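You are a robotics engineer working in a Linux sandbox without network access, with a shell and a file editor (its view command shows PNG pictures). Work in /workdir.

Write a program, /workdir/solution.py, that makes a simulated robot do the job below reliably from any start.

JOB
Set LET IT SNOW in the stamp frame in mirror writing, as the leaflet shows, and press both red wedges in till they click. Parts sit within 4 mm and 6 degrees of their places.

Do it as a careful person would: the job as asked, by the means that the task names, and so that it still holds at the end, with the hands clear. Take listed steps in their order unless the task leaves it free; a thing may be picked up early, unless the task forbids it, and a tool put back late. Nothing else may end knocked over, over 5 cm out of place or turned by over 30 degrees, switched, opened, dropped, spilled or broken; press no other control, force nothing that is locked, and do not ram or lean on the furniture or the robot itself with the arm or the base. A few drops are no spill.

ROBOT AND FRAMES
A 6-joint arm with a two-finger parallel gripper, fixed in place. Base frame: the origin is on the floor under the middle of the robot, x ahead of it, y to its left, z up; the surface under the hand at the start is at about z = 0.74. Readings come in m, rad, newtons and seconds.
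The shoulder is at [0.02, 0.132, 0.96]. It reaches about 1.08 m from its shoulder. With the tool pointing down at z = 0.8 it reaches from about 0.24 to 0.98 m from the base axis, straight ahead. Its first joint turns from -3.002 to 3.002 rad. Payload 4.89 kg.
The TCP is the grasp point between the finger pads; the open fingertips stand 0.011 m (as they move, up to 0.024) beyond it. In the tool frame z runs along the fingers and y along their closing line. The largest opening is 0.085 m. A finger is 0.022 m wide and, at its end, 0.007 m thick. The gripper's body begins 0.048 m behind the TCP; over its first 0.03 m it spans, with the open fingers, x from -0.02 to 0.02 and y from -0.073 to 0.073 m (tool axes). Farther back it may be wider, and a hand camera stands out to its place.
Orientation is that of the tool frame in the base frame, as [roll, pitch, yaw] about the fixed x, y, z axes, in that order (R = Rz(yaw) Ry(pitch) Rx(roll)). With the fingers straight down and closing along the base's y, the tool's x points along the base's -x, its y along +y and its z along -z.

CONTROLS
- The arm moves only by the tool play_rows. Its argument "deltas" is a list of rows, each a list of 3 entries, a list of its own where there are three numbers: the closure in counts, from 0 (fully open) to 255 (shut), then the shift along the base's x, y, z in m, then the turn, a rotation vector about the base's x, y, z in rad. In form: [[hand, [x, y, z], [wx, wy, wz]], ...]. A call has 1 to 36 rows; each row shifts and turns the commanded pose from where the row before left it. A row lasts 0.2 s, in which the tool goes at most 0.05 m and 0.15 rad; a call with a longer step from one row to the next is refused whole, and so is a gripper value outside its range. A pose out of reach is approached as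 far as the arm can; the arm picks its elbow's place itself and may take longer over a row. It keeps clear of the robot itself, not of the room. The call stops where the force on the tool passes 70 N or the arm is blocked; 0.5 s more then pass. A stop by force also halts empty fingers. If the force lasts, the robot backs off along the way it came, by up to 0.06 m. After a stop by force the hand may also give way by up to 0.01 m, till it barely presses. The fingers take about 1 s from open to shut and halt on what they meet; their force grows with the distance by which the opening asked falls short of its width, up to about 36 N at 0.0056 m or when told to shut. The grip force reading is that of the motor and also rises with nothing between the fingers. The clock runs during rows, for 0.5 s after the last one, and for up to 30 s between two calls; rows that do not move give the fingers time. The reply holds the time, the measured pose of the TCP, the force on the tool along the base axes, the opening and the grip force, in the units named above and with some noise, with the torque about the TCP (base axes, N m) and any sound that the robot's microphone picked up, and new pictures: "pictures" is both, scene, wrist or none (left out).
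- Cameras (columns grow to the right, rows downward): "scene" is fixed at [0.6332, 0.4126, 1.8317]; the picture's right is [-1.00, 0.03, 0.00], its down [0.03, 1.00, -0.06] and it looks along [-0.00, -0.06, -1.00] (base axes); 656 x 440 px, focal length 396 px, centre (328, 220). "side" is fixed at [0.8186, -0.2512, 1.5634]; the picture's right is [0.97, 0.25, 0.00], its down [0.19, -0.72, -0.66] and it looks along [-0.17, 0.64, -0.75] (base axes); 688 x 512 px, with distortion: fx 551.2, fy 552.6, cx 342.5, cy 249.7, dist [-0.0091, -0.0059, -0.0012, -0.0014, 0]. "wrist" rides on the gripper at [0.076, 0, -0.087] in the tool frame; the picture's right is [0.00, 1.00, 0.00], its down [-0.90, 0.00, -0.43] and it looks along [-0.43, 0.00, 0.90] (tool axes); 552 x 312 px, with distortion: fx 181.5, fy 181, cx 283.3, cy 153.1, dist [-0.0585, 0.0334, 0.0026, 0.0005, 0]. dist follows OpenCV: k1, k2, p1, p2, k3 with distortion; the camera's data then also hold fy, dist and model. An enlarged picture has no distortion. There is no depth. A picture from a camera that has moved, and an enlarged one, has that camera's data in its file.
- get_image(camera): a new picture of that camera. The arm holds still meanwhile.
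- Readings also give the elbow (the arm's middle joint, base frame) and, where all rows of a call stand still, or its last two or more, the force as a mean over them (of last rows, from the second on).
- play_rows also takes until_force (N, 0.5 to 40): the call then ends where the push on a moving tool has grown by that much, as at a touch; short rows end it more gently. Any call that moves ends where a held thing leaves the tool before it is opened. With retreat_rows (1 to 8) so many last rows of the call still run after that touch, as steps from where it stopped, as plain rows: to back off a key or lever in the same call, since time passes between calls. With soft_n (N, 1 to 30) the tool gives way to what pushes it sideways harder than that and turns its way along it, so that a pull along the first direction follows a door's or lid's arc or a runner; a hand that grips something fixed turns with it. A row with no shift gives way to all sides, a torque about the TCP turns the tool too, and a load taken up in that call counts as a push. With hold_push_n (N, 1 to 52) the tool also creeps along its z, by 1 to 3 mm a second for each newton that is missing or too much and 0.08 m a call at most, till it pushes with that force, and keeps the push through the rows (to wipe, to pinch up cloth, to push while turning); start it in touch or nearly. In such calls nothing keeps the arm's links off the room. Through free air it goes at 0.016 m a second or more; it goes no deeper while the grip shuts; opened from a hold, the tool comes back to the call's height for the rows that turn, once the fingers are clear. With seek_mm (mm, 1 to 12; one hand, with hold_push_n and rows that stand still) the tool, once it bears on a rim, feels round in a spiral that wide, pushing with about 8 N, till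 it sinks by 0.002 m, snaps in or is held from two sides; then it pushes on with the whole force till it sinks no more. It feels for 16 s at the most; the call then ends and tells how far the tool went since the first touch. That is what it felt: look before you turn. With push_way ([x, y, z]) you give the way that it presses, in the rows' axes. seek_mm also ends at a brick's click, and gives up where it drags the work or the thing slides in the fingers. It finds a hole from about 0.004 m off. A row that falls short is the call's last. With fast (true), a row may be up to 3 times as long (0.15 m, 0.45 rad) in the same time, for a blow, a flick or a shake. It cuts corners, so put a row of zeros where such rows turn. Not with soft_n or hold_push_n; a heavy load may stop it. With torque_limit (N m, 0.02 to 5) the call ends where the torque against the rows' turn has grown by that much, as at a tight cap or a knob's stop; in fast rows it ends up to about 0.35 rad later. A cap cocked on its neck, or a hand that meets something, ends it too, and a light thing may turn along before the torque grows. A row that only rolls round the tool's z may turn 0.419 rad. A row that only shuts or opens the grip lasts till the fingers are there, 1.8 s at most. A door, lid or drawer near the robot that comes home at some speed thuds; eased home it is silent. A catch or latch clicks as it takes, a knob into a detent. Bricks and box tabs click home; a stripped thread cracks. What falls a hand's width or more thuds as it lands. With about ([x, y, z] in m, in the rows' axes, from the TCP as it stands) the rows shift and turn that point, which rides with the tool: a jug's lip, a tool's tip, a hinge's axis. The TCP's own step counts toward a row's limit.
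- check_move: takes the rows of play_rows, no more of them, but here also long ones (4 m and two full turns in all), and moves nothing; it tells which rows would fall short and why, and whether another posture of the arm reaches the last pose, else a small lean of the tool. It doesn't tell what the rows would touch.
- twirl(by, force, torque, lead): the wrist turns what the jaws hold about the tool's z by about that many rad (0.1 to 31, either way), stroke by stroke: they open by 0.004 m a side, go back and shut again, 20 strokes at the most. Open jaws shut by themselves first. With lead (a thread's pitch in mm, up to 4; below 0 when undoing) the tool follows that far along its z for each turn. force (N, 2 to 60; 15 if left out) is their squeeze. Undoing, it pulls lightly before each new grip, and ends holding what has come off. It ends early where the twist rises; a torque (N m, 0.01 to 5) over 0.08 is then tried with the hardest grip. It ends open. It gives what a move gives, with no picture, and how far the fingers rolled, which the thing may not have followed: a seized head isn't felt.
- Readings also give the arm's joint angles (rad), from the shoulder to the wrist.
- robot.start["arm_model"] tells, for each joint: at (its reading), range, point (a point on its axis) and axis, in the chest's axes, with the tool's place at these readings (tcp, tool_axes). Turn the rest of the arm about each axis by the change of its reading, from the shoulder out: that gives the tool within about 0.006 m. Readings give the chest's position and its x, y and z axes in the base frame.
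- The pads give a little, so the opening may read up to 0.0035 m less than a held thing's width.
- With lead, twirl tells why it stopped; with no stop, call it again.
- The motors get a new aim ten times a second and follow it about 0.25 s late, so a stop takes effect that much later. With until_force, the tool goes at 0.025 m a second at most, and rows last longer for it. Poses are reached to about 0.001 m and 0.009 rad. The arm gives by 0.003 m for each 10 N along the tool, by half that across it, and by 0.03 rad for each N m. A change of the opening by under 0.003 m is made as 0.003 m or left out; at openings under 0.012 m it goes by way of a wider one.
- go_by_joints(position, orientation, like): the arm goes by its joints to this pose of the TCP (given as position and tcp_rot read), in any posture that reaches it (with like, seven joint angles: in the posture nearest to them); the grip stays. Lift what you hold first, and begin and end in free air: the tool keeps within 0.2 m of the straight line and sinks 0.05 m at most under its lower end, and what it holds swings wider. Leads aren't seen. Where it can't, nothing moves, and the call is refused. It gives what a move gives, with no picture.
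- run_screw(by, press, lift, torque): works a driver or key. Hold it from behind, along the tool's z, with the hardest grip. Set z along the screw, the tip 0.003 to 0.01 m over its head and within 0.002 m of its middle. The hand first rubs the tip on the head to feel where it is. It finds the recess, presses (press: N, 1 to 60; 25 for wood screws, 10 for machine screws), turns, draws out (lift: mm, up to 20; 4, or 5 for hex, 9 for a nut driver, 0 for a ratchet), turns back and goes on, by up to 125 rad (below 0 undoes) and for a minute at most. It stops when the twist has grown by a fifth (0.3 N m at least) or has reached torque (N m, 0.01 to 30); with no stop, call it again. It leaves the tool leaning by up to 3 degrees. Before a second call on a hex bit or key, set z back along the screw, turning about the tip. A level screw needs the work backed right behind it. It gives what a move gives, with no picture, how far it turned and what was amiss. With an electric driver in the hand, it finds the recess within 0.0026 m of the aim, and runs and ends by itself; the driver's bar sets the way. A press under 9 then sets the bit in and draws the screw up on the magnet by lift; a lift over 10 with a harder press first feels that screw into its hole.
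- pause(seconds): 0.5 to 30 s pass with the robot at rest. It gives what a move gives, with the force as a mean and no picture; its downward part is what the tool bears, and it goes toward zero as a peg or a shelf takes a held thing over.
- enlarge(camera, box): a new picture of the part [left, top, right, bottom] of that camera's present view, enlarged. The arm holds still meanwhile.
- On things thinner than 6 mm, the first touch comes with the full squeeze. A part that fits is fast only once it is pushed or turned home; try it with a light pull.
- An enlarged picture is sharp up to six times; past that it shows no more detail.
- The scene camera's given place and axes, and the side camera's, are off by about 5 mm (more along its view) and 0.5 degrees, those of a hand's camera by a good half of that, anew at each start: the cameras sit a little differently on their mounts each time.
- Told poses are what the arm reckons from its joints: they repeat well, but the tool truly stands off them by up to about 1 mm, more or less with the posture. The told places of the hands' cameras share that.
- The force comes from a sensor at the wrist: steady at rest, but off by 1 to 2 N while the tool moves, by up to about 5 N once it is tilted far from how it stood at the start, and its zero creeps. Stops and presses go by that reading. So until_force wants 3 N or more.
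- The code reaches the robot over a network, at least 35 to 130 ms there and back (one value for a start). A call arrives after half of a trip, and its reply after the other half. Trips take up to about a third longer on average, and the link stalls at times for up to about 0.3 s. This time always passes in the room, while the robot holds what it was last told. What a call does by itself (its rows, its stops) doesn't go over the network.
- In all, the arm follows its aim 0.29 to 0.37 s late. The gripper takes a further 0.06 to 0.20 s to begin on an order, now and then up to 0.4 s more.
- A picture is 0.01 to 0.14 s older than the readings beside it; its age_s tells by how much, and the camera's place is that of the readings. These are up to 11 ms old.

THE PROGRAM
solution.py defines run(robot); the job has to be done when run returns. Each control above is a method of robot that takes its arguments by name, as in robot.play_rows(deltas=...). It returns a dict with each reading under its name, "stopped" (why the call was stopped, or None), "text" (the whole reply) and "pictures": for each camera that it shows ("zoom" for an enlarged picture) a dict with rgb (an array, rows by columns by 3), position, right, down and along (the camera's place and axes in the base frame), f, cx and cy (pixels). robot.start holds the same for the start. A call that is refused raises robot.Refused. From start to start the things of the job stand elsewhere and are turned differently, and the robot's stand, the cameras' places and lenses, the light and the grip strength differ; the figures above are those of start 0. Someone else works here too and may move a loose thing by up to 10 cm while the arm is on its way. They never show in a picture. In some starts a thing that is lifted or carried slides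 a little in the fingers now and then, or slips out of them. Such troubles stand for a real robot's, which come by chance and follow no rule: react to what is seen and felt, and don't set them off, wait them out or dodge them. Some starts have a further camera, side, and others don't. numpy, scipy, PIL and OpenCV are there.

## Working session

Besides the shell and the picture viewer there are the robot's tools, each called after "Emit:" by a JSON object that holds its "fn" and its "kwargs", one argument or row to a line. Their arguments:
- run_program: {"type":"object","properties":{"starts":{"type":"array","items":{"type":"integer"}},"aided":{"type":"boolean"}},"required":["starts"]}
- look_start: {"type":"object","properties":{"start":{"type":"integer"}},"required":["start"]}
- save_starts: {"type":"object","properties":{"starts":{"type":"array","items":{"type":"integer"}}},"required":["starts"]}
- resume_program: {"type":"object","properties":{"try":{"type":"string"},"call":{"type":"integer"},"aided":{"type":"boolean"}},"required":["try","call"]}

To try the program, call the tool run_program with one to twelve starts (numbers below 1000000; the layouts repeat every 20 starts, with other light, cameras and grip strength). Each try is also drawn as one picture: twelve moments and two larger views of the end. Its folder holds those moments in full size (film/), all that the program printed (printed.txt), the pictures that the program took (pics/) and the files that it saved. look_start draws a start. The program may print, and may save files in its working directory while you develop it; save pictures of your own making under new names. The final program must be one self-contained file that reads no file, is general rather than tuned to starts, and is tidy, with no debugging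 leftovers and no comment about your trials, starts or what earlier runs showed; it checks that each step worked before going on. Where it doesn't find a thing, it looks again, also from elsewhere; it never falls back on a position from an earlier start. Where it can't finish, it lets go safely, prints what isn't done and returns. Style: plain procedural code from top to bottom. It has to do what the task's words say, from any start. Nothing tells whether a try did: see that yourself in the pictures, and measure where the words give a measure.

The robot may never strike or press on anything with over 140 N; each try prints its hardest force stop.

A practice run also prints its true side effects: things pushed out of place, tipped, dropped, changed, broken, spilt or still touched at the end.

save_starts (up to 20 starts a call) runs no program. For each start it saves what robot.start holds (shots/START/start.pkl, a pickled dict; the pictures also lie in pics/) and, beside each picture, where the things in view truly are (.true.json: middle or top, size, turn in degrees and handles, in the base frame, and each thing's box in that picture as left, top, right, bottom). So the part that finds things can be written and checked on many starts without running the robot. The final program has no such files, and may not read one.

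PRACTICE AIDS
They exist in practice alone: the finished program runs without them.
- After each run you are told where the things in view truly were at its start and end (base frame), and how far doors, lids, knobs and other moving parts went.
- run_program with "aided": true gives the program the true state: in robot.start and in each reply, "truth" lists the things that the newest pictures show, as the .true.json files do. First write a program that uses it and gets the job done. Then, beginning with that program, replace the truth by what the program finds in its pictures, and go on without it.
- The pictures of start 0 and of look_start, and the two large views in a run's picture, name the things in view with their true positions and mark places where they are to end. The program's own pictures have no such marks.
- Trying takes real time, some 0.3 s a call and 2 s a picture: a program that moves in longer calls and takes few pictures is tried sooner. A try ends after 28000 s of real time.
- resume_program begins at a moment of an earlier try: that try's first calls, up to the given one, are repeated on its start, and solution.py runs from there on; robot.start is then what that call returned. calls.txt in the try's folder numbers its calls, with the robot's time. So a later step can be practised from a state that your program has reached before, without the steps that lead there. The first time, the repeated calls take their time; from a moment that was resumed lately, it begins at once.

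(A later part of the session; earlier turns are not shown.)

```bash
cd /workdir && wc -l src/* && cat src/a_models.py src/b_fit.py
```

```text
  200 src/a_models.py
  168 src/b_fit.py
  187 src/c_find.py
  136 src/e_arm.py
   55 src/f_look.py
  207 src/g_bench.py
  179 src/h_grasp.py
  103 src/i_set.py
   48 src/z_run.py
 1283 total
"""Sets LET IT SNOW in the stamp frame in mirror writing and presses both wedges home.

Poses are 4 x 4 matrices in the base frame, in metres.  The origin of a part is the middle of its
body; the origin of the frame is the middle of its floor, with the red marks on the -y side.
"""
from functools import cache
from itertools import product
from types import SimpleNamespace

import cv2
import numpy as np
from scipy.optimize import least_squares
from scipy.spatial.transform import Rotation

MM = 0.001
DEG = np.pi / 180
X, Y, Z = np.eye(3)


# ---------------------------------------------------------------- geometry

def pose(position=(0, 0, 0), rotvec=(0, 0, 0)):
    matrix = np.eye(4)
    matrix[:3, :3] = Rotation.from_rotvec(rotvec).as_matrix()
    matrix[:3, 3] = position
    return matrix


def inverse(matrix):
    return np.linalg.inv(matrix)


def carry(matrix, points):
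    return np.asarray(points) @ matrix[:3, :3].T + matrix[:3, 3]


def shifted(matrix, shift):
    return pose(shift) @ matrix


def turned(matrix, rotvec, pivot=None):
    """The pose turned about the base's axes, round its own origin or round a pivot."""
    pivot = matrix[:3, 3] if pivot is None else pivot
    return pose(pivot, rotvec) @ pose(-pivot) @ matrix


def rotvec_between(start, end):
    return Rotation.from_matrix(end[:3, :3] @ start[:3, :3].T).as_rotvec()


def apart(first, second):
    """The level distance between two poses."""
    return np.linalg.norm(first[:2, 3] - second[:2, 3])


def heading(vector):
    return np.arctan2(vector[1], vector[0])


def level(angle):
    return np.array([np.cos(angle), np.sin(angle), 0.0])


def wrap(angle):
    return (angle + np.pi) % (2 * np.pi) - np.pi


def unit(vector):
    return vector / np.maximum(np.linalg.norm(vector, axis=-1, keepdims=True), 1e-12)


def solid(rings, middle=(0, 0, 0)):
    """A convex body through level rectangles, each given as (z, half x, half y) in mm."""
    signs = np.array([[1, 1], [-1, 1], [-1, -1], [1, -1]])
    corners = np.array([[[*(sign * ring[1:]), ring[0]] for sign in signs] for ring in np.array(rings, float)])
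    corners = (corners + middle) * MM
    bands = [[unit(np.cross(low[(k + 1) % 4] - low[k], high[k] - low[k])) for k in range(4)]
             for low, high in zip(corners, corners[1:])]
    faces = [[-Z] * 4] + bands + [[Z] * 4]
    edges = [(ring[k], ring[(k + 1) % 4], faces[i][k], faces[i + 1][k])
             for i, ring in enumerate(corners) for k in range(4)]
    edges += [(corners[i][k], corners[i + 1][k], band[k - 1], band[k])
              for i, band in enumerate(bands) for k in range(4)]
    normals = np.array([-Z, Z] + [normal for band in bands for normal in band])
    corners = corners.reshape(-1, 3)
    return SimpleNamespace(corners=corners, edges=edges, normals=normals, offsets=(corners @ normals.T).max(0))


def box(x, y, z):
    """A box over three (low, high) ranges in mm."""
    half = np.ptp(x) / 2, np.ptp(y) / 2
    return solid([(z[0], *half), (z[1], *half)], (np.mean(x), np.mean(y), 0))


def outline(half_x, half_y, z, middle=(0, 0)):
    """The four edges of a level rectangle in mm that is seen from above."""
    return [(a, b, Z, Z) for a, b, _, _ in solid([(z, half_x, half_y), (z + 1, half_x, half_y)], (*middle, 0)).edges[:4]]


def model(solids, edges, spacing):
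    """Points spread along the edges, with the solids that may hide them."""
    rows = []
    for a, b, first, second in edges:
        length = np.linalg.norm(b - a)
        count = int(round(length / spacing))
        rows += [(a + (b - a) * (k + 0.5) / count, (b - a) / count * 0.35, first, second) for k in range(count)]
    points, spans, first, second = np.array(rows).transpose(1, 0, 2)
    return SimpleNamespace(solids=solids, points=points, spans=spans, first=first, second=second)


def solids_model(solids, spacing):
    return model(solids, [edge for body in solids for edge in body.edges], spacing)


def part_model(rings, spacing=4 * MM):
    shape = solids_model([solid(rings)], spacing)
    shape.half = shape.solids[0].corners.max(0)
    return shape


def thing(shape, where):
    return SimpleNamespace(shape=shape, pose=where)


def extent(shape, where):
    """Half the size of a part along the axes in which its pose is given."""
    return np.abs(where[:3, :3]) @ shape.half


def lowest(things):
    return min(carry(one.pose, one.shape.points)[:, 2].min() for one in things)


def gap(things, others):
    """About how far the things are from the others; below zero where they overlap."""
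    least = 1.0
    for pair in product(things, others):
        for one, other in (pair, pair[::-1]):
            points = carry(inverse(other.pose) @ one.pose, one.shape.points)
            least = min([least] + [(points @ body.normals.T - body.offsets).max(1).min() for body in other.shape.solids])
    return least


# ---------------------------------------------------------------- the things of the job

TABLE = 0.74
WORK_RADIUS = 0.55
FLOOR = 6 * MM
WALL = 12 * MM
INSIDE_X, INSIDE_Y = 73.2 * MM, 57 * MM
POCKET_X = 36 * MM
TRAY_FLOOR, TRAY_RIM = 4.8 * MM, 12 * MM
RELIEF = 2.5 * MM

STAMP = part_model([(-12.5, 10.5, 13.5), (-11, 12, 15), (11.9, 12, 15), (12.5, 11.4, 14.4)])
BLANK = part_model([(-12, 10.5, 13.5), (-10.5, 12, 15), (11.4, 12, 15), (12, 11.4, 14.4)])
BAR = part_model([(-7.5, 71.2, 7.7), (-6.2, 72.5, 9), (7.5, 72.5, 9)], 6 * MM)
WEDGE = part_model([(-12, 15.5, 5.4), (-4, 18, 8), (11, 18, 8), (12, 17, 7)], 3 * MM)

WALLS = [box((-85, 85), (57, 69), (0, 12)), box((-85, 85), (-69, -57), (0, 12)),
         box((-85, -73.2), (-69, 69), (0, 12)), box((73.2, 85), (-69, 69), (0, 12))]
RIBS = [box((x - 2.5, x + 2.5), (-57, -51), (0, 12)) for x in (-57, -15, 15, 57)]
FRAME = model(WALLS + RIBS, outline(85, 69, 11.7) + outline(73.2, 57, 11.7) + outline(73.2, 57, 0) + outline(85, 69, 0)
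              + outline(12, 3, 12.2, (-36, -63)) + outline(12, 3, 12.2, (36, -63)), 6 * MM)

# Colours relative to the table's, as logarithms of red / green, green / blue and brightness, with their spreads.
WOOD = (0.14, 0.18, 0.1), (0.05, 0.06, 0.4)
BARE = (0, 0, 0), (0.04, 0.04, 0.4)
GREY = (0.03, -0.02, 0.0), (0.035, 0.04, 0.3)
BROWN = (0.31, 0.24, -0.6), (0.08, 0.08, 0.4)
RED = (1.0, 0.07, -0.5), (0.35, 0.15, 0.7)
BLACK = (0.02, -0.03, -0.7), (0.06, 0.06, 0.2)
TIMBER = (0.24, 0.34, -0.1), (0.06, 0.06, 0.5)
PAPER_SPREAD = (0.012, 0.016, 0.07)


def snowflake():
    arms = [level((90 + 60 * k) * DEG) for k in range(6)]
    twigs = [[5.6 * arm, 5.6 * arm + 3.3 * level(heading(arm) + side * 45 * DEG)] for arm in arms for side in (1, -1)]
    return [np.array(line)[:, :2] for line in [[0 * arm, 8.7 * arm] for arm in arms] + twigs]


HALF_S = np.array([(0, 0), (3.5, 1.2), (5.6, 4.5), (3.5, 7.8), (0, 9), (-4.5, 7)])

# The mirrored signs on the stamps: the width of the stroke and its lines, in mm.
SIGNS = {
    "L": (4, [[(5, 9), (5, -9), (-5.5, -9)]]),
    "E": (4, [[(-5, 9), (5, 9), (5, -9), (-5, -9)], [(5, 0), (-3, 0)]]),
    "T": (4, [[(-6, 9), (6, 9)], [(0, 9), (0, -9)]]),
    "I": (4, [[(0, 9), (0, -9)]]),
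    "S": (4, [HALF_S, -HALF_S]),
    "N": (4, [[(-6, 9), (-6, -9), (6, 9), (6, -9)]]),
    "O": (4, [[level(angle)[:2] * (6.5, 9) for angle in np.linspace(0, 2 * np.pi, 25)]]),
    "W": (3.2, [[(-8.2, 9.5), (-4.3, -8.5), (0, 3.7), (4.3, -8.5), (8.2, 9.5)]]),
    "snowflake": (1.8, snowflake()),
}
ONE_WAY_UP = ("L", "E", "T", "W")

# The rows as seen from above with the red marks nearest, from left to right.
ROWS = [["T", "I", "blank", "T", "E", "L"], ["snowflake", "W", "O", "N", "S", "snowflake"]]


# ---------------------------------------------------------------- pictures

def make_view(picture, camera_pose, table_colour=1.0):
    """A picture without distortion, with its camera's pose and with colours relative to the table's."""
    rgb = (cv2.GaussianBlur(picture["rgb"].astype(np.float32), (0, 0), 0.7) + 10) / table_colour
    return SimpleNamespace(rgb=rgb, pose=camera_pose, f=picture["f"],
                           centre=np.array([picture["cx"], picture["cy"]]), size=np.array(rgb.shape[1::-1]))


def told_pose(picture):
    matrix = pose(picture["position"])
    axes = np.column_stack([picture["right"], picture["down"], picture["along"]])
    matrix[:3, :3] = Rotation.from_matrix(axes).as_matrix()
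    return matrix


def project(view, points):
    local = (np.asarray(points) - view.pose[:3, 3]) @ view.pose[:3, :3]
    return view.centre + view.f * local[..., :2] / np.maximum(local[..., 2:], 0.01)


def onto_plane(view, pixels, height):
    flat = (np.asarray(pixels, float) - view.centre) / view.f
    rays = np.concatenate([flat, np.ones_like(flat[..., :1])], -1) @ view.pose[:3, :3].T
    return view.pose[:3, 3] + rays * (height - view.pose[2, 3]) / np.minimum(rays[..., 2:], -0.2)


def in_picture(view, pixels, border=0):
    return ((pixels >= border) & (pixels < view.size - border)).all(-1)


def sample(image, pixels):
    """The image's values at a two-dimensional grid of pixels."""
    return cv2.remap(image, (pixels - 0.5).astype(np.float32), None, cv2.INTER_LINEAR, borderMode=cv2.BORDER_REPLICATE)


def rectified(view, plane, half, cell):
    """What the view shows of a plane round its origin; rows follow the plane's y and columns its x."""
    x, y = ((np.arange(count) - (count - 1) / 2) * cell for count in np.rint(2 * np.asarray(half) / cell).astype(int))
    return sample(view.rgb, project(view, carry(plane, np.dstack([*np.meshgrid(x, y), np.zeros((len(y), len(x)))]))))


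def pixel_size(view, point):
    return max((point - view.pose[:3, 3]) @ view.pose[:3, 2], 0.01) / view.f


def hidden(view, points, things, margin):
    """Which points the things hide from the camera, when grown by the margin."""
    result = np.zeros(len(points), bool)
    for one in things:
        local = carry(inverse(one.pose), np.vstack([view.pose[:3, 3], points]))
        for body in one.shape.solids:
            room = body.offsets + margin - local[1:] @ body.normals.T
            rate = (local[0] - local[1:]) @ body.normals.T
            rate[np.abs(rate) < 1e-9] = 1e-9
            enter = np.where(rate < 0, room / rate, 0).max(1)
            leave = np.where(rate > 0, room / rate, 1).min(1)
            result |= np.maximum(enter, 0) < np.minimum(leave, 1)
    return result


# ---------------------------------------------------------------- fitting a shape to the edges in a picture

CONTRASTS = np.float32([[1 / 3, 1 / 3, 1 / 3], [1.5, -1.5, 0], [0, 1.5, -1.5]]).T
STEP = 0.5


def edge_profiles(view, shape, where, reach, blockers):
    """For each visible edge point: its pixel, the way across the edge, and the contrast along that way."""
    points = carry(where, shape.points)
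    sight = unit(view.pose[:3, 3] - points) @ where[:3, :3]
    first, second = (sight * shape.first).sum(1) > 0.03, (sight * shape.second).sum(1) > 0.03
    pixels = project(view, points)
    spans = project(view, points + shape.spans @ where[:3, :3].T) - pixels
    keep = (first | second) & in_picture(view, pixels, 3) & (np.linalg.norm(spans, axis=1) > 0.4)
    keep &= ~hidden(view, points, [thing(shape, where)], -0.4 * MM) & ~hidden(view, points, blockers, 0.5 * MM)
    if keep.sum() < 8:
        return None
    pixels, spans = pixels[keep], spans[keep]
    across = unit(spans[:, ::-1] * [1, -1])
    half = int((reach / pixel_size(view, where[:3, 3]) + 2) / STEP)
    offsets = np.arange(-half - 1, half + 2) * STEP
    line = pixels[:, None] + across[:, None] * offsets[:, None]
    rgb = np.mean([sample(view.rgb, line + spans[:, None] * along) for along in np.linspace(-1, 1, 5)], 0)
    around = cv2.GaussianBlur(rgb, (0, 1), 6 / STEP, borderType=cv2.BORDER_REPLICATE)[:, 1:-1]
    slope = np.linalg.norm((rgb[:, 2:] - rgb[:, :-2]) / around @ CONTRASTS, axis=2) / (2 * STEP)
    return SimpleNamespace(view=view, points=shape.points[keep], pixels=pixels, across=across, half=half,
                           slope=slope, rim=(first != second)[keep])


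def edge_offsets(edges, spread):
    """The offset in pixels of the likeliest edge at each point, and how clear it is (0 to 1)."""
    slope = edges.slope
    peaks = (slope[:, 1:-1] >= slope[:, :-2]) & (slope[:, 1:-1] > slope[:, 2:])
    offsets = np.arange(1 - edges.half, edges.half) * STEP
    clear = slope[:, 1:-1] ** 2 / (slope[:, 1:-1] ** 2 + 0.02 ** 2)
    best = (peaks * clear * slope[:, 1:-1] ** 0.3 * np.exp(-0.5 * (offsets / spread) ** 2)).argmax(1)
    rows = np.arange(len(slope))
    before, at, after = slope[rows, best], slope[rows, best + 1], slope[rows, best + 2]
    fine = np.clip(0.5 * (before - after) / np.minimum(before - 2 * at + after, -1e-9), -0.5, 0.5)
    return offsets[best] + fine * STEP, (clear * peaks)[rows, best]


def displaced(where, twist):
    return shifted(turned(where, twist[3:]), twist[:3])


def edge_rates(edges, where, freedoms):
    """How many pixels each edge point moves across its edge for each freedom."""
    moved = [project(edges.view, carry(displaced(where, 0.01 * twist), edges.points)) for twist in freedoms]
    return np.stack([((pixels - edges.pixels) * edges.across).sum(1) * 100 for pixels in moved], 1)


def shift_freedom(vector):
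    return np.r_[vector, 0, 0, 0]


def turn_freedom(rotvec):
    return np.r_[0, 0, 0, rotvec]


def search(view, shape, where, freedoms, counts, blockers=()):
    """The best pose on a grid that reaches as far as each freedom's length to both sides."""
    freedoms = np.array(freedoms)
    radius = np.linalg.norm(shape.points, axis=1).max()
    reach = np.linalg.norm(np.linalg.norm(freedoms * [1, 1, 1, radius, radius, radius], axis=1))
    edges = edge_profiles(view, shape, where, 1.3 * reach, blockers)
    if edges is None:
        return where
    rates = edge_rates(edges, where, freedoms) / STEP
    blur = max(1.0, 0.7 * max(np.abs(rates[:, k]).mean() / (counts[k] // 2) for k in range(len(counts))))
    contrast = (edges.slope / (edges.slope + 0.05)).astype(np.float32)
    contrast = cv2.GaussianBlur(contrast, (0, 1), blur) - cv2.GaussianBlur(contrast, (0, 1), 4 * blur + 6)
    grid = np.array(list(product(*[np.linspace(-1, 1, count) for count in counts])), np.float32)
    index = np.clip(np.rint(grid @ rates.T.astype(np.float32)).astype(int) + edges.half, 0, 2 * edges.half)
    scores = contrast[np.arange(len(rates)), index].sum(1)
    return displaced(where, grid[scores.argmax()] @ freedoms)


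def refine(views, shape, where, freedoms, blockers=()):
    """The pose drawn onto the nearest edges, and the share of the shape's rim that lies on one."""
    freedoms = np.array(freedoms)
    for tolerance in np.array([1.0, 0.7, 0.5, 0.35, 0.35]) * MM:
        rates, misses, weights, rim = [], [], [], []
        for view in views:
            edges = edge_profiles(view, shape, where, 3 * tolerance, blockers)
            if edges is not None:
                size = pixel_size(view, where[:3, 3])
                spread = max(tolerance / size, 1.0)
                offsets, clear = edge_offsets(edges, spread)
                rates.append(edge_rates(edges, where, freedoms) / spread)
                misses.append(offsets / spread)
                weights.append(clear / (1 + (offsets / spread) ** 4))
                rim.append(edges.rim | ~edges.rim.any())
        if not rates:
            return where, 0.0
        rates, misses, weights, rim = (np.concatenate(part) for part in (rates, misses, weights, rim))
        normal = rates.T @ (rates * weights[:, None]) + 0.5 * np.eye(len(freedoms))
        where = displaced(where, np.linalg.solve(normal, rates.T @ (weights * misses)) @ freedoms)
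    return where, float(weights[rim].mean())


def resting(slide, spin, rise=0.0):
    """The freedoms of a thing that lies on something."""
    freedoms = [shift_freedom(X * slide), shift_freedom(Y * slide), turn_freedom(Z * spin)]
    return freedoms + [shift_freedom(Z * rise)] if rise else freedoms
```

```bash
cd /workdir && cat src/c_find.py src/e_arm.py src/f_look.py
```

```text
# ---------------------------------------------------------------- finding things in a picture

TINTS = np.float32([[1, -1, 0], [0, 1, -1], [1 / 3, 1 / 3, 1 / 3]]).T
CELL = 2 * MM
SIGN_CELL = 0.5 * MM
HALF_TURN = pose(rotvec=Z * np.pi)

UPRIGHT = np.eye(4)
ON_FRONT, ON_FLANK, ON_HEAD = pose(rotvec=X * np.pi / 2), pose(rotvec=Y * np.pi / 2), pose(rotvec=X * np.pi)

# For each family of parts: its shape, its colour, and the ways in which it usually lies and in which it may fall.
FAMILIES = {
    "stamp": (STAMP, WOOD, [UPRIGHT], [ON_FLANK, ON_FRONT, ON_HEAD]),
    "blank": (BLANK, GREY, [UPRIGHT], [ON_FRONT]),
    "bar": (BAR, BROWN, [UPRIGHT], [ON_FRONT]),
    "wedge": (WEDGE, RED, [ON_FRONT, UPRIGHT], [ON_FLANK, ON_HEAD]),
}


def likeness(rgb, colour):
    """How well each pixel has the colour, from 0 to 1."""
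    miss = (((np.log(rgb) @ TINTS - np.float32(colour[0])) / np.float32(colour[1])) ** 2).sum(-1)
    return 1 / (1 + (miss / 5) ** 2)


def colour_share(view, plane, half, colour):
    return float(likeness(rectified(view, plane, half, min(half) / 4), colour).mean())


def rectangles(view, middle, radius, half, colour, least):
    """The poses of level rectangles of this size and colour round the middle, the clearest first."""
    reach = radius + np.hypot(*half[:2]) + 3 * CELL
    rgb = cv2.resize(rectified(view, pose(middle), (reach, reach), CELL / 2), None, fx=0.5, fy=0.5, interpolation=cv2.INTER_AREA)
    layers = np.dstack([cv2.GaussianBlur(np.log(rgb) @ CONTRASTS, (0, 0), 0.7), likeness(rgb, colour)])
    centre, size = (len(rgb) - 1) / 2, rgb.shape[:2]
    cells = np.rint(np.asarray(half[:2]) / CELL).astype(int)
    best, yaws = np.zeros(size, np.float32), np.zeros(size)
    for yaw in range(0, 180, 6 if half[0] < 30 * MM else 3):
        warp = cv2.getRotationMatrix2D((centre, centre), yaw, 1)
        first, second, third, match = cv2.split(cv2.warpAffine(layers, warp, size))
        score = 0
        for axis, kernel in enumerate([(1, 2 * cells[1] - 1), (2 * cells[0] - 1, 1)]):
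            slope = np.sqrt(sum(cv2.Sobel(layer, -1, 1 - axis, axis, ksize=1) ** 2 for layer in (first, second, third)))
            edge, inside = cv2.blur(slope / (slope + 0.06), kernel), cv2.blur(match, kernel)
            for side in (1, -1):
                score += np.sqrt(np.abs(np.roll(edge, side * cells[axis], 1 - axis) ** 2
                                        * np.roll(inside, side * (cells[axis] - 1), 1 - axis)))
        score = cv2.warpAffine(score / 4, warp, size, flags=cv2.WARP_INVERSE_MAP | cv2.INTER_LINEAR)
        yaws[score > best] = yaw * DEG
        best = np.maximum(best, score)
    rows, columns = np.nonzero((best > least) & (best == cv2.dilate(best, np.ones((7, 7)))))
    found = sorted(zip(best[rows, columns], (columns - centre) * CELL, (rows - centre) * CELL, yaws[rows, columns]), reverse=True)
    return [pose(middle + [x, y, 0], Z * yaw) for _, x, y, yaw in found if np.hypot(x, y) < radius]


def sign_picture(width, lines):
    canvas = np.zeros((224, 176), np.uint8)
    for line in lines:
        cv2.polylines(canvas, [np.int32(np.array(line) * 8 + (88, 112))], False, 255, int(width * 8))
    return cv2.GaussianBlur(cv2.resize(canvas, (44, 56), interpolation=cv2.INTER_AREA).astype(np.float32), (0, 0), 1)


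SIGN_PICTURES = {name: sign_picture(*sign) for name, sign in SIGNS.items()}


def read_sign(view, where):
    """How well the sign on a stamp can be read, its name, and the stamp's pose with the sign upright."""
    face = where @ pose(Z * (STAMP.half[2] + 0.7 * RELIEF))
    if unit(view.pose[:3, 3] - face[:3, 3]) @ face[:3, 2] < 0.25:
        return 0.0, "stamp", where
    readings = []
    for turn in (UPRIGHT, HALF_TURN):
        ink = np.clip(np.log(rectified(view, face @ turn, (12 * MM, 15 * MM), SIGN_CELL)) @ np.float32([1, -2, 1]), 0.1, 0.7)
        readings += [(float(cv2.matchTemplate(ink, picture, cv2.TM_CCOEFF_NORMED).max()), name, where @ turn)
                     for name, picture in SIGN_PICTURES.items() if ink.max() > 0.3]
    return max(readings, key=lambda reading: reading[0], default=(0.0, "stamp", where))


def spill(view, part, colours):
    """The share of the part's surroundings, just outside its rim, that has one of the colours."""
    ring = carry(part.pose, part.shape.points + np.sign(part.shape.points) * 3 * MM)
    ring = ring[~hidden(view, 2 * ring - view.pose[:3, 3], [part], 1.5 * MM)]
    rgb = sample(view.rgb, project(view, ring)[None])
    return float(np.max([likeness(rgb, colour) for colour in colours], 0).mean())


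def fit_part(view, family, foot, stance, blockers):
    """The part that stands in this stance about on this foot, and how sure that is."""
    shape, colour, usual, _ = FAMILIES[family]
    half = extent(shape, stance)
    where = search(view, shape, foot @ pose(Z * half[2]) @ stance, resting(6 * MM, 6 * DEG), (13, 13, 7), blockers)
    where, score = refine([view], shape, where, resting(2 * MM, 2 * DEG), blockers)
    part = SimpleNamespace(name=family, family=family, shape=shape, pose=where)
    if family == "stamp" and stance is UPRIGHT:
        share, part.name, part.pose = read_sign(view, where)
    else:
        share = colour_share(view, where @ inverse(stance) @ pose(Z * half[2]), half[:2] - 2 * MM, colour)
    alone = 1 - spill(view, part, [TIMBER] if family == "blank" else [TIMBER, colour])
    seen = in_picture(view, project(view, carry(where, shape.points))).mean()
    likely = 1 if any(stance is one for one in usual) else 0.87
    part.score = float(score * min(1, share / 0.8) * min(1, alone / 0.9) * seen * likely)
    return part


def best_fit(view, family, foot, stances, blockers):
    """The likeliest part about on this foot, in any of the stances and any quarter turn."""
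    fits = []
    for stance in stances:
        quarters = 4 if family == "wedge" and abs(stance[2, 2]) < 0.5 else 2
        fits += [fit_part(view, family, foot @ pose(rotvec=Z * k * np.pi / 2), stance, blockers) for k in range(quarters)]
    return max(fits, key=lambda part: part.score)


def find_parts(view, middle, radius, family, stances, leaflet, blockers):
    """The parts of a family that lie round the middle and at its height, the surest first."""
    shape, colour = FAMILIES[family][:2]
    parts = []
    for stance in stances:
        half = extent(shape, stance)
        tops = rectangles(view, middle + Z * 2 * half[2], radius, half, colour, 0.3)
        feet = [shifted(top, -Z * 2 * half[2]) for top in tops]
        feet = [foot for foot in feet if not hidden(view, foot[None, :3, 3], leaflet, 8 * MM)[0]]
        parts += [best_fit(view, family, foot, [stance], blockers) for foot in feet[:30]]
    kept = []
    for part in sorted(parts, key=lambda part: -part.score):
        if part.score > 0.5 and not any(covers(other, part.pose[:3, 3], 5 * MM) for other in kept + blockers):
            kept.append(part)
    return kept


def covers(part, point, margin):
    return bool((np.abs(carry(inverse(part.pose), point)) < part.shape.half + margin).all())


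def find_frame(view, middle, radius):
    """The frame's pose, or None."""
    for top in rectangles(view, np.r_[middle[:2], TABLE + FLOOR + WALL], radius, (85 * MM, 69 * MM), BLACK, 0.15)[:5]:
        for turn in (UPRIGHT, HALF_TURN):
            where = search(view, FRAME, top @ pose(-Z * WALL) @ turn, resting(15 * MM, 3 * DEG), (21, 21, 7))
            where, score = refine([view], FRAME, where, resting(2 * MM, 2 * DEG) + [shift_freedom(view.pose[:3, 2] * 0.02)])
            marks = [colour_share(view, where @ pose([x, -63 * MM, WALL]), (9 * MM, 2 * MM), RED) for x in (-POCKET_X, POCKET_X)]
            if score > 0.45 and max(marks) > 0.4:
                return where
    return None


def find_leaflet(view, middle):
    """The space that the leaflet takes up, as a list of one thing, or of none."""
    away = heading(middle - FIRST_AXIS)
    behind = np.log(rectified(view, pose(middle + 0.28 * level(away), Z * away), (0.06, 0.12), CELL)).reshape(-1, 3) @ TINTS
    colour = np.median(behind[behind[:, 2] >= np.percentile(behind[:, 2], 75)], 0)
    paper = likeness(cv2.blur(rectified(view, pose(middle), (WORK_RADIUS, WORK_RADIUS), CELL), (3, 3)), (colour, PAPER_SPREAD)) > 0.5
    paper = cv2.morphologyEx(np.uint8(paper), cv2.MORPH_OPEN, np.ones((3, 3)))
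    paper = cv2.morphologyEx(paper, cv2.MORPH_CLOSE, np.ones((7, 7)))
    outlines = cv2.findContours(paper, cv2.RETR_EXTERNAL, cv2.CHAIN_APPROX_SIMPLE)[0]
    hull = max((cv2.convexHull(points) for points in outlines), key=cv2.contourArea, default=None)
    if hull is None or not 0.025 < cv2.contourArea(hull) * CELL ** 2 < 0.35:
        return []
    corners = (hull[:, 0] - (len(paper) - 1) / 2) * CELL + middle[:2]
    feet = []
    for yaw in away + np.arange(-135, -45) * DEG:
        along, back = (corners @ pose(rotvec=Z * yaw)[:2, :2]).T
        front = along[back < back.min() + 10 * MM]
        feet.append((np.ptp(front), pose(Z * TABLE, Z * yaw) @ pose([(front.min() + front.max()) / 2, back.min(), 0])))
    width = max(width for width, _ in feet)
    widest = [foot for span, foot in feet if span > width - 10 * MM]
    half = 215 + abs(width / 2 / MM - 210)
    sheet = solids_model([box((-half, half), (0, 100), (0, 310))], 15 * MM)
    return [thing(sheet, widest[len(widest) // 2] @ pose(rotvec=-X * 30 * DEG))]


def find_trays(view, middle):
    """The rims of the trays."""
    rgb = cv2.blur(rectified(view, pose(middle + Z * TRAY_RIM), (WORK_RADIUS, WORK_RADIUS), CELL), (3, 3))
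    tinted = cv2.morphologyEx(np.uint8(rgb[..., 0] < 0.85 * rgb[..., 1:].max(2)), cv2.MORPH_CLOSE, np.ones((5, 5)))
    trays = []
    for points in cv2.findContours(tinted, cv2.RETR_EXTERNAL, cv2.CHAIN_APPROX_SIMPLE)[0]:
        centre, size, yaw = cv2.minAreaRect(points)
        x, y = np.array(size) * CELL / MM / 2
        if min(x, y) > 90 and max(x, y) < 170:
            rim = solids_model([box(*spans, (0, TRAY_RIM / MM)) for side in (1, -1) for spans in
                                [((-x, x), (side * (y - 6), side * y)), ((side * (x - 6), side * x), (-y, y))]], 10 * MM)
            rim.half = np.array([x, y, 50]) * MM
            trays.append(thing(rim, pose(middle + np.r_[np.array(centre) - (len(rgb) - 1) / 2, 0] * CELL, Z * yaw * DEG)))
    return trays


# ---------------------------------------------------------------- moving the arm

FIRST_AXIS = np.array([0.06, 0.0, 0.96])
WRIST_OFFSET, WRIST_LINK, HAND_LENGTH, ARM_LENGTH = 0.133, 0.1, 0.242, 0.8
WRIST_LIMIT = 2.95
BODY_RADIUS = 0.4


class Setback(Exception):
    """A step did not go as it should."""


def downward(position, yaw, lean=(0, 0, 0)):
    """The tool's pose with the fingers down and its x along the yaw, then leaned."""
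    return pose(position, lean) @ pose(rotvec=Z * yaw) @ pose(rotvec=X * np.pi)


def lean_of(tool):
    return unit(np.cross(-Z, tool[:3, 2])) * np.arccos(np.clip(-tool[2, 2], -1, 1))


def radius_of(position):
    return np.linalg.norm((position - FIRST_AXIS)[:2])


def neutral_yaw(position):
    """The tool's yaw at which the last joint stands in the middle of its range."""
    return heading(position - FIRST_AXIS) - np.arcsin(WRIST_OFFSET / radius_of(position)) + np.pi


def wrist_angle(tool):
    return wrap(neutral_yaw(tool[:3, 3]) - heading(turned(tool, -lean_of(tool))[:3, 0]))


def reachable(tool):
    wrist = carry(tool, -Z * HAND_LENGTH)
    stretch = np.hypot(np.sqrt(max(radius_of(wrist) ** 2 - WRIST_OFFSET ** 2, 0)) - WRIST_LINK, wrist[2] - FIRST_AXIS[2])
    limit = WRIST_LIMIT - np.linalg.norm(lean_of(tool))
    return 0.18 < stretch < ARM_LENGTH and abs(wrist_angle(tool)) < limit


def between(start, goal, count):
    """Poses along the straight line, wide of the robot's body and with the last joint in its range."""
    first, last = (np.r_[tool[:3, 3], wrist_angle(tool), lean_of(tool)] for tool in (start, goal))
    nearest = min(BODY_RADIUS, radius_of(first[:3]), radius_of(last[:3]))
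    poses = []
    for state in np.linspace(first, last, count + 1):
        position = state[:3] + level(heading(state[:3] - FIRST_AXIS)) * max(nearest - radius_of(state[:3]), 0)
        poses.append(downward(position, neutral_yaw(position) - state[3], state[4:]))
    return poses


def path(start, goal, step):
    """The poses after the start, no more than the step and one row's turn apart."""
    coarse = between(start, goal, 12)
    rows = max(max(np.linalg.norm((b - a)[:3, 3]) / step, np.linalg.norm(rotvec_between(a, b)) / 0.13)
               for a, b in zip(coarse, coarse[1:]))
    return between(start, goal, int(12 * rows) + 1)[1:]


def take_readings(arm, reply):
    arm.reply = reply
    arm.tool = pose(reply["position"], Rotation.from_euler("xyz", reply["tcp_rot"]).as_rotvec())


def play(arm, poses, **options):
    """Runs through the poses and tells whether the arm got to the last one."""
    for first in range(0, len(poses), 36):
        chunk = poses[first:first + 36]
        rows = [[arm.closure, (goal - start)[:3, 3].tolist(), rotvec_between(start, goal).tolist()]
                for start, goal in zip([arm.aim] + chunk, chunk)]
        take_readings(arm, arm.robot.play_rows(deltas=rows, **options))
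        miss = np.r_[(arm.tool - chunk[-1])[:3, 3], rotvec_between(chunk[-1], arm.tool)]
        arrived = not arm.reply["stopped"] and np.linalg.norm(miss[:3]) < 4 * MM
        # The aim is drawn towards the measured pose, so that the two never drift apart.
        arm.aim = displaced(chunk[-1], miss / 4) if arrived else arm.tool
        if arm.held and arm.reply["grip_width"] < arm.held.width - 5 * MM:
            arm.held = None
            raise Setback("the part slipped out of the fingers")
        if not arrived:
            return False
    return True


def move(arm, goal, step=0.04):
    """Goes to the goal through free air."""
    if not play(arm, path(arm.aim, goal, step)):
        raise Setback(f"the arm did not get where it was sent ({arm.reply['stopped']})")


def nudge(arm, shift):
    move(arm, shifted(arm.aim, shift), step=12 * MM)


def feel(arm, goal, force=3.5, step=1.2 * MM):
    """Goes slowly towards the goal and tells whether something stopped the hand."""
    return not play(arm, path(arm.aim, goal, step), until_force=force)


# ---------------------------------------------------------------- the hand

WIDE_OPEN = 85 * MM
CAMERA_BODY = solids_model([box((62, 102), (-16, 16), (-120, -78))], 8 * MM)


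def fingertip(opening):
    """How far the fingertips stand beyond the TCP."""
    return np.interp(opening / MM, [0, 10, 18, 28, 35, 45, 65, 85], [24.2, 24.7, 24.6, 24, 23.1, 21.9, 17.9, 11.1]) * MM


@cache
def gripper_shape(opening_mm):
    tip, inner = fingertip(opening_mm * MM) / MM, opening_mm / 2
    solids = [box((-38, 38), (-40, 40), (-170, -70)), box((-20, 20), (-inner - 35, inner + 35), (-78, -48))]
    for side in (1, -1):
        solids += [box((-11, 11), (side * inner, side * (inner + thickness)), span) for thickness, span in
                   [(7, (tip - 6, tip)), (13.5, (tip - 38, tip - 6)), (30, (-48, tip - 38))]]
    return solids_model(solids, 4 * MM)


def gripper(tool, opening):
    return thing(gripper_shape(round(opening / MM)), tool)


def hand(tool, opening):
    return [gripper(tool, opening), thing(CAMERA_BODY, tool)]


def set_opening(arm, opening):
    """Drives the fingers to an opening; at zero they shut with their whole force."""
    closure = int(np.clip(round((85.4 * MM - opening) / (0.334 * MM)), 0, 255))
    if closure != arm.closure:
        arm.closure = closure
        play(arm, [arm.aim] * 3)


# ---------------------------------------------------------------- looking

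def enlarged(arm, camera, corners):
    return arm.robot.enlarge(camera=camera, box=[int(round(value)) for value in corners])["pictures"]["zoom"]


def table_colour(view, middle, half):
    """The commonest colour round the middle."""
    colours = rectified(view, pose(middle), (half, half), half / 40).reshape(-1, 3)
    tints = np.log(colours) @ TINTS / BARE[1]
    near = np.linalg.norm(tints[::37, None] - tints, axis=2) < 0.7
    return np.median(colours[near[near.sum(1).argmax()]], 0)


def scene_view(arm, camera_pose):
    """A sharp picture of the work area, put together from enlarged parts of the scene camera's view."""
    picture = arm.robot.get_image(camera="scene")["pictures"]["scene"]
    plain = make_view(picture, camera_pose)
    middle = onto_plane(plain, plain.centre, TABLE)
    zoom = int(np.ceil(pixel_size(plain, middle) / (0.75 * MM)))
    whole = {key: zoom * picture[key] for key in ("f", "cx", "cy")}
    whole["rgb"] = cv2.resize(picture["rgb"].astype(np.float32), None, fx=zoom, fy=zoom)
    tile = plain.size / zoom
    for corner in product(range(zoom), repeat=2):
        low, high = np.floor(corner * tile).astype(int), np.minimum(np.ceil((corner + np.ones(2)) * tile).astype(int), plain.size)
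        if np.linalg.norm(onto_plane(plain, np.clip(plain.centre, low, high), TABLE) - middle) < WORK_RADIUS:
            part = enlarged(arm, "scene", np.r_[low, high])
            exposure = picture["rgb"][low[1]:high[1], low[0]:high[0]].mean((0, 1)) / part["rgb"].mean((0, 1))
            scale = whole["f"] / part["f"]
            warp = np.array([[scale, 0, whole["cx"] - 0.5 - scale * (part["cx"] - 0.5)],
                             [0, scale, whole["cy"] - 0.5 - scale * (part["cy"] - 0.5)]])
            cv2.warpAffine(np.float32(part["rgb"] * exposure), warp, whole["rgb"].shape[1::-1], whole["rgb"],
                           cv2.INTER_LINEAR, cv2.BORDER_TRANSPARENT)
    view = make_view(whole, camera_pose)
    view.rgb /= table_colour(view, middle, 0.3)
    return view


def wrist_view(arm, point, half):
    """An enlarged picture from the hand's camera that reaches at least so far round the point."""
    plain = make_view(arm.robot.start["pictures"]["wrist"], arm.tool @ arm.mount)
    span = plain.size * np.clip(2 * half / pixel_size(plain, point) / plain.size[1], 1 / 6, 1)
    low = np.clip(project(plain, point) - span / 2, 0, plain.size - span)
    return make_view(enlarged(arm, "wrist", np.r_[low, low + span]), plain.pose, arm.table_colour)


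def load(arm, tool):
    return [thing(arm.held.shape, tool @ arm.held.grip)] if arm.held else []


def in_the_way(arm):
    """What hides things from the hand's camera."""
    return [gripper(arm.tool, arm.reply["grip_width"])] + load(arm, arm.tool)
```

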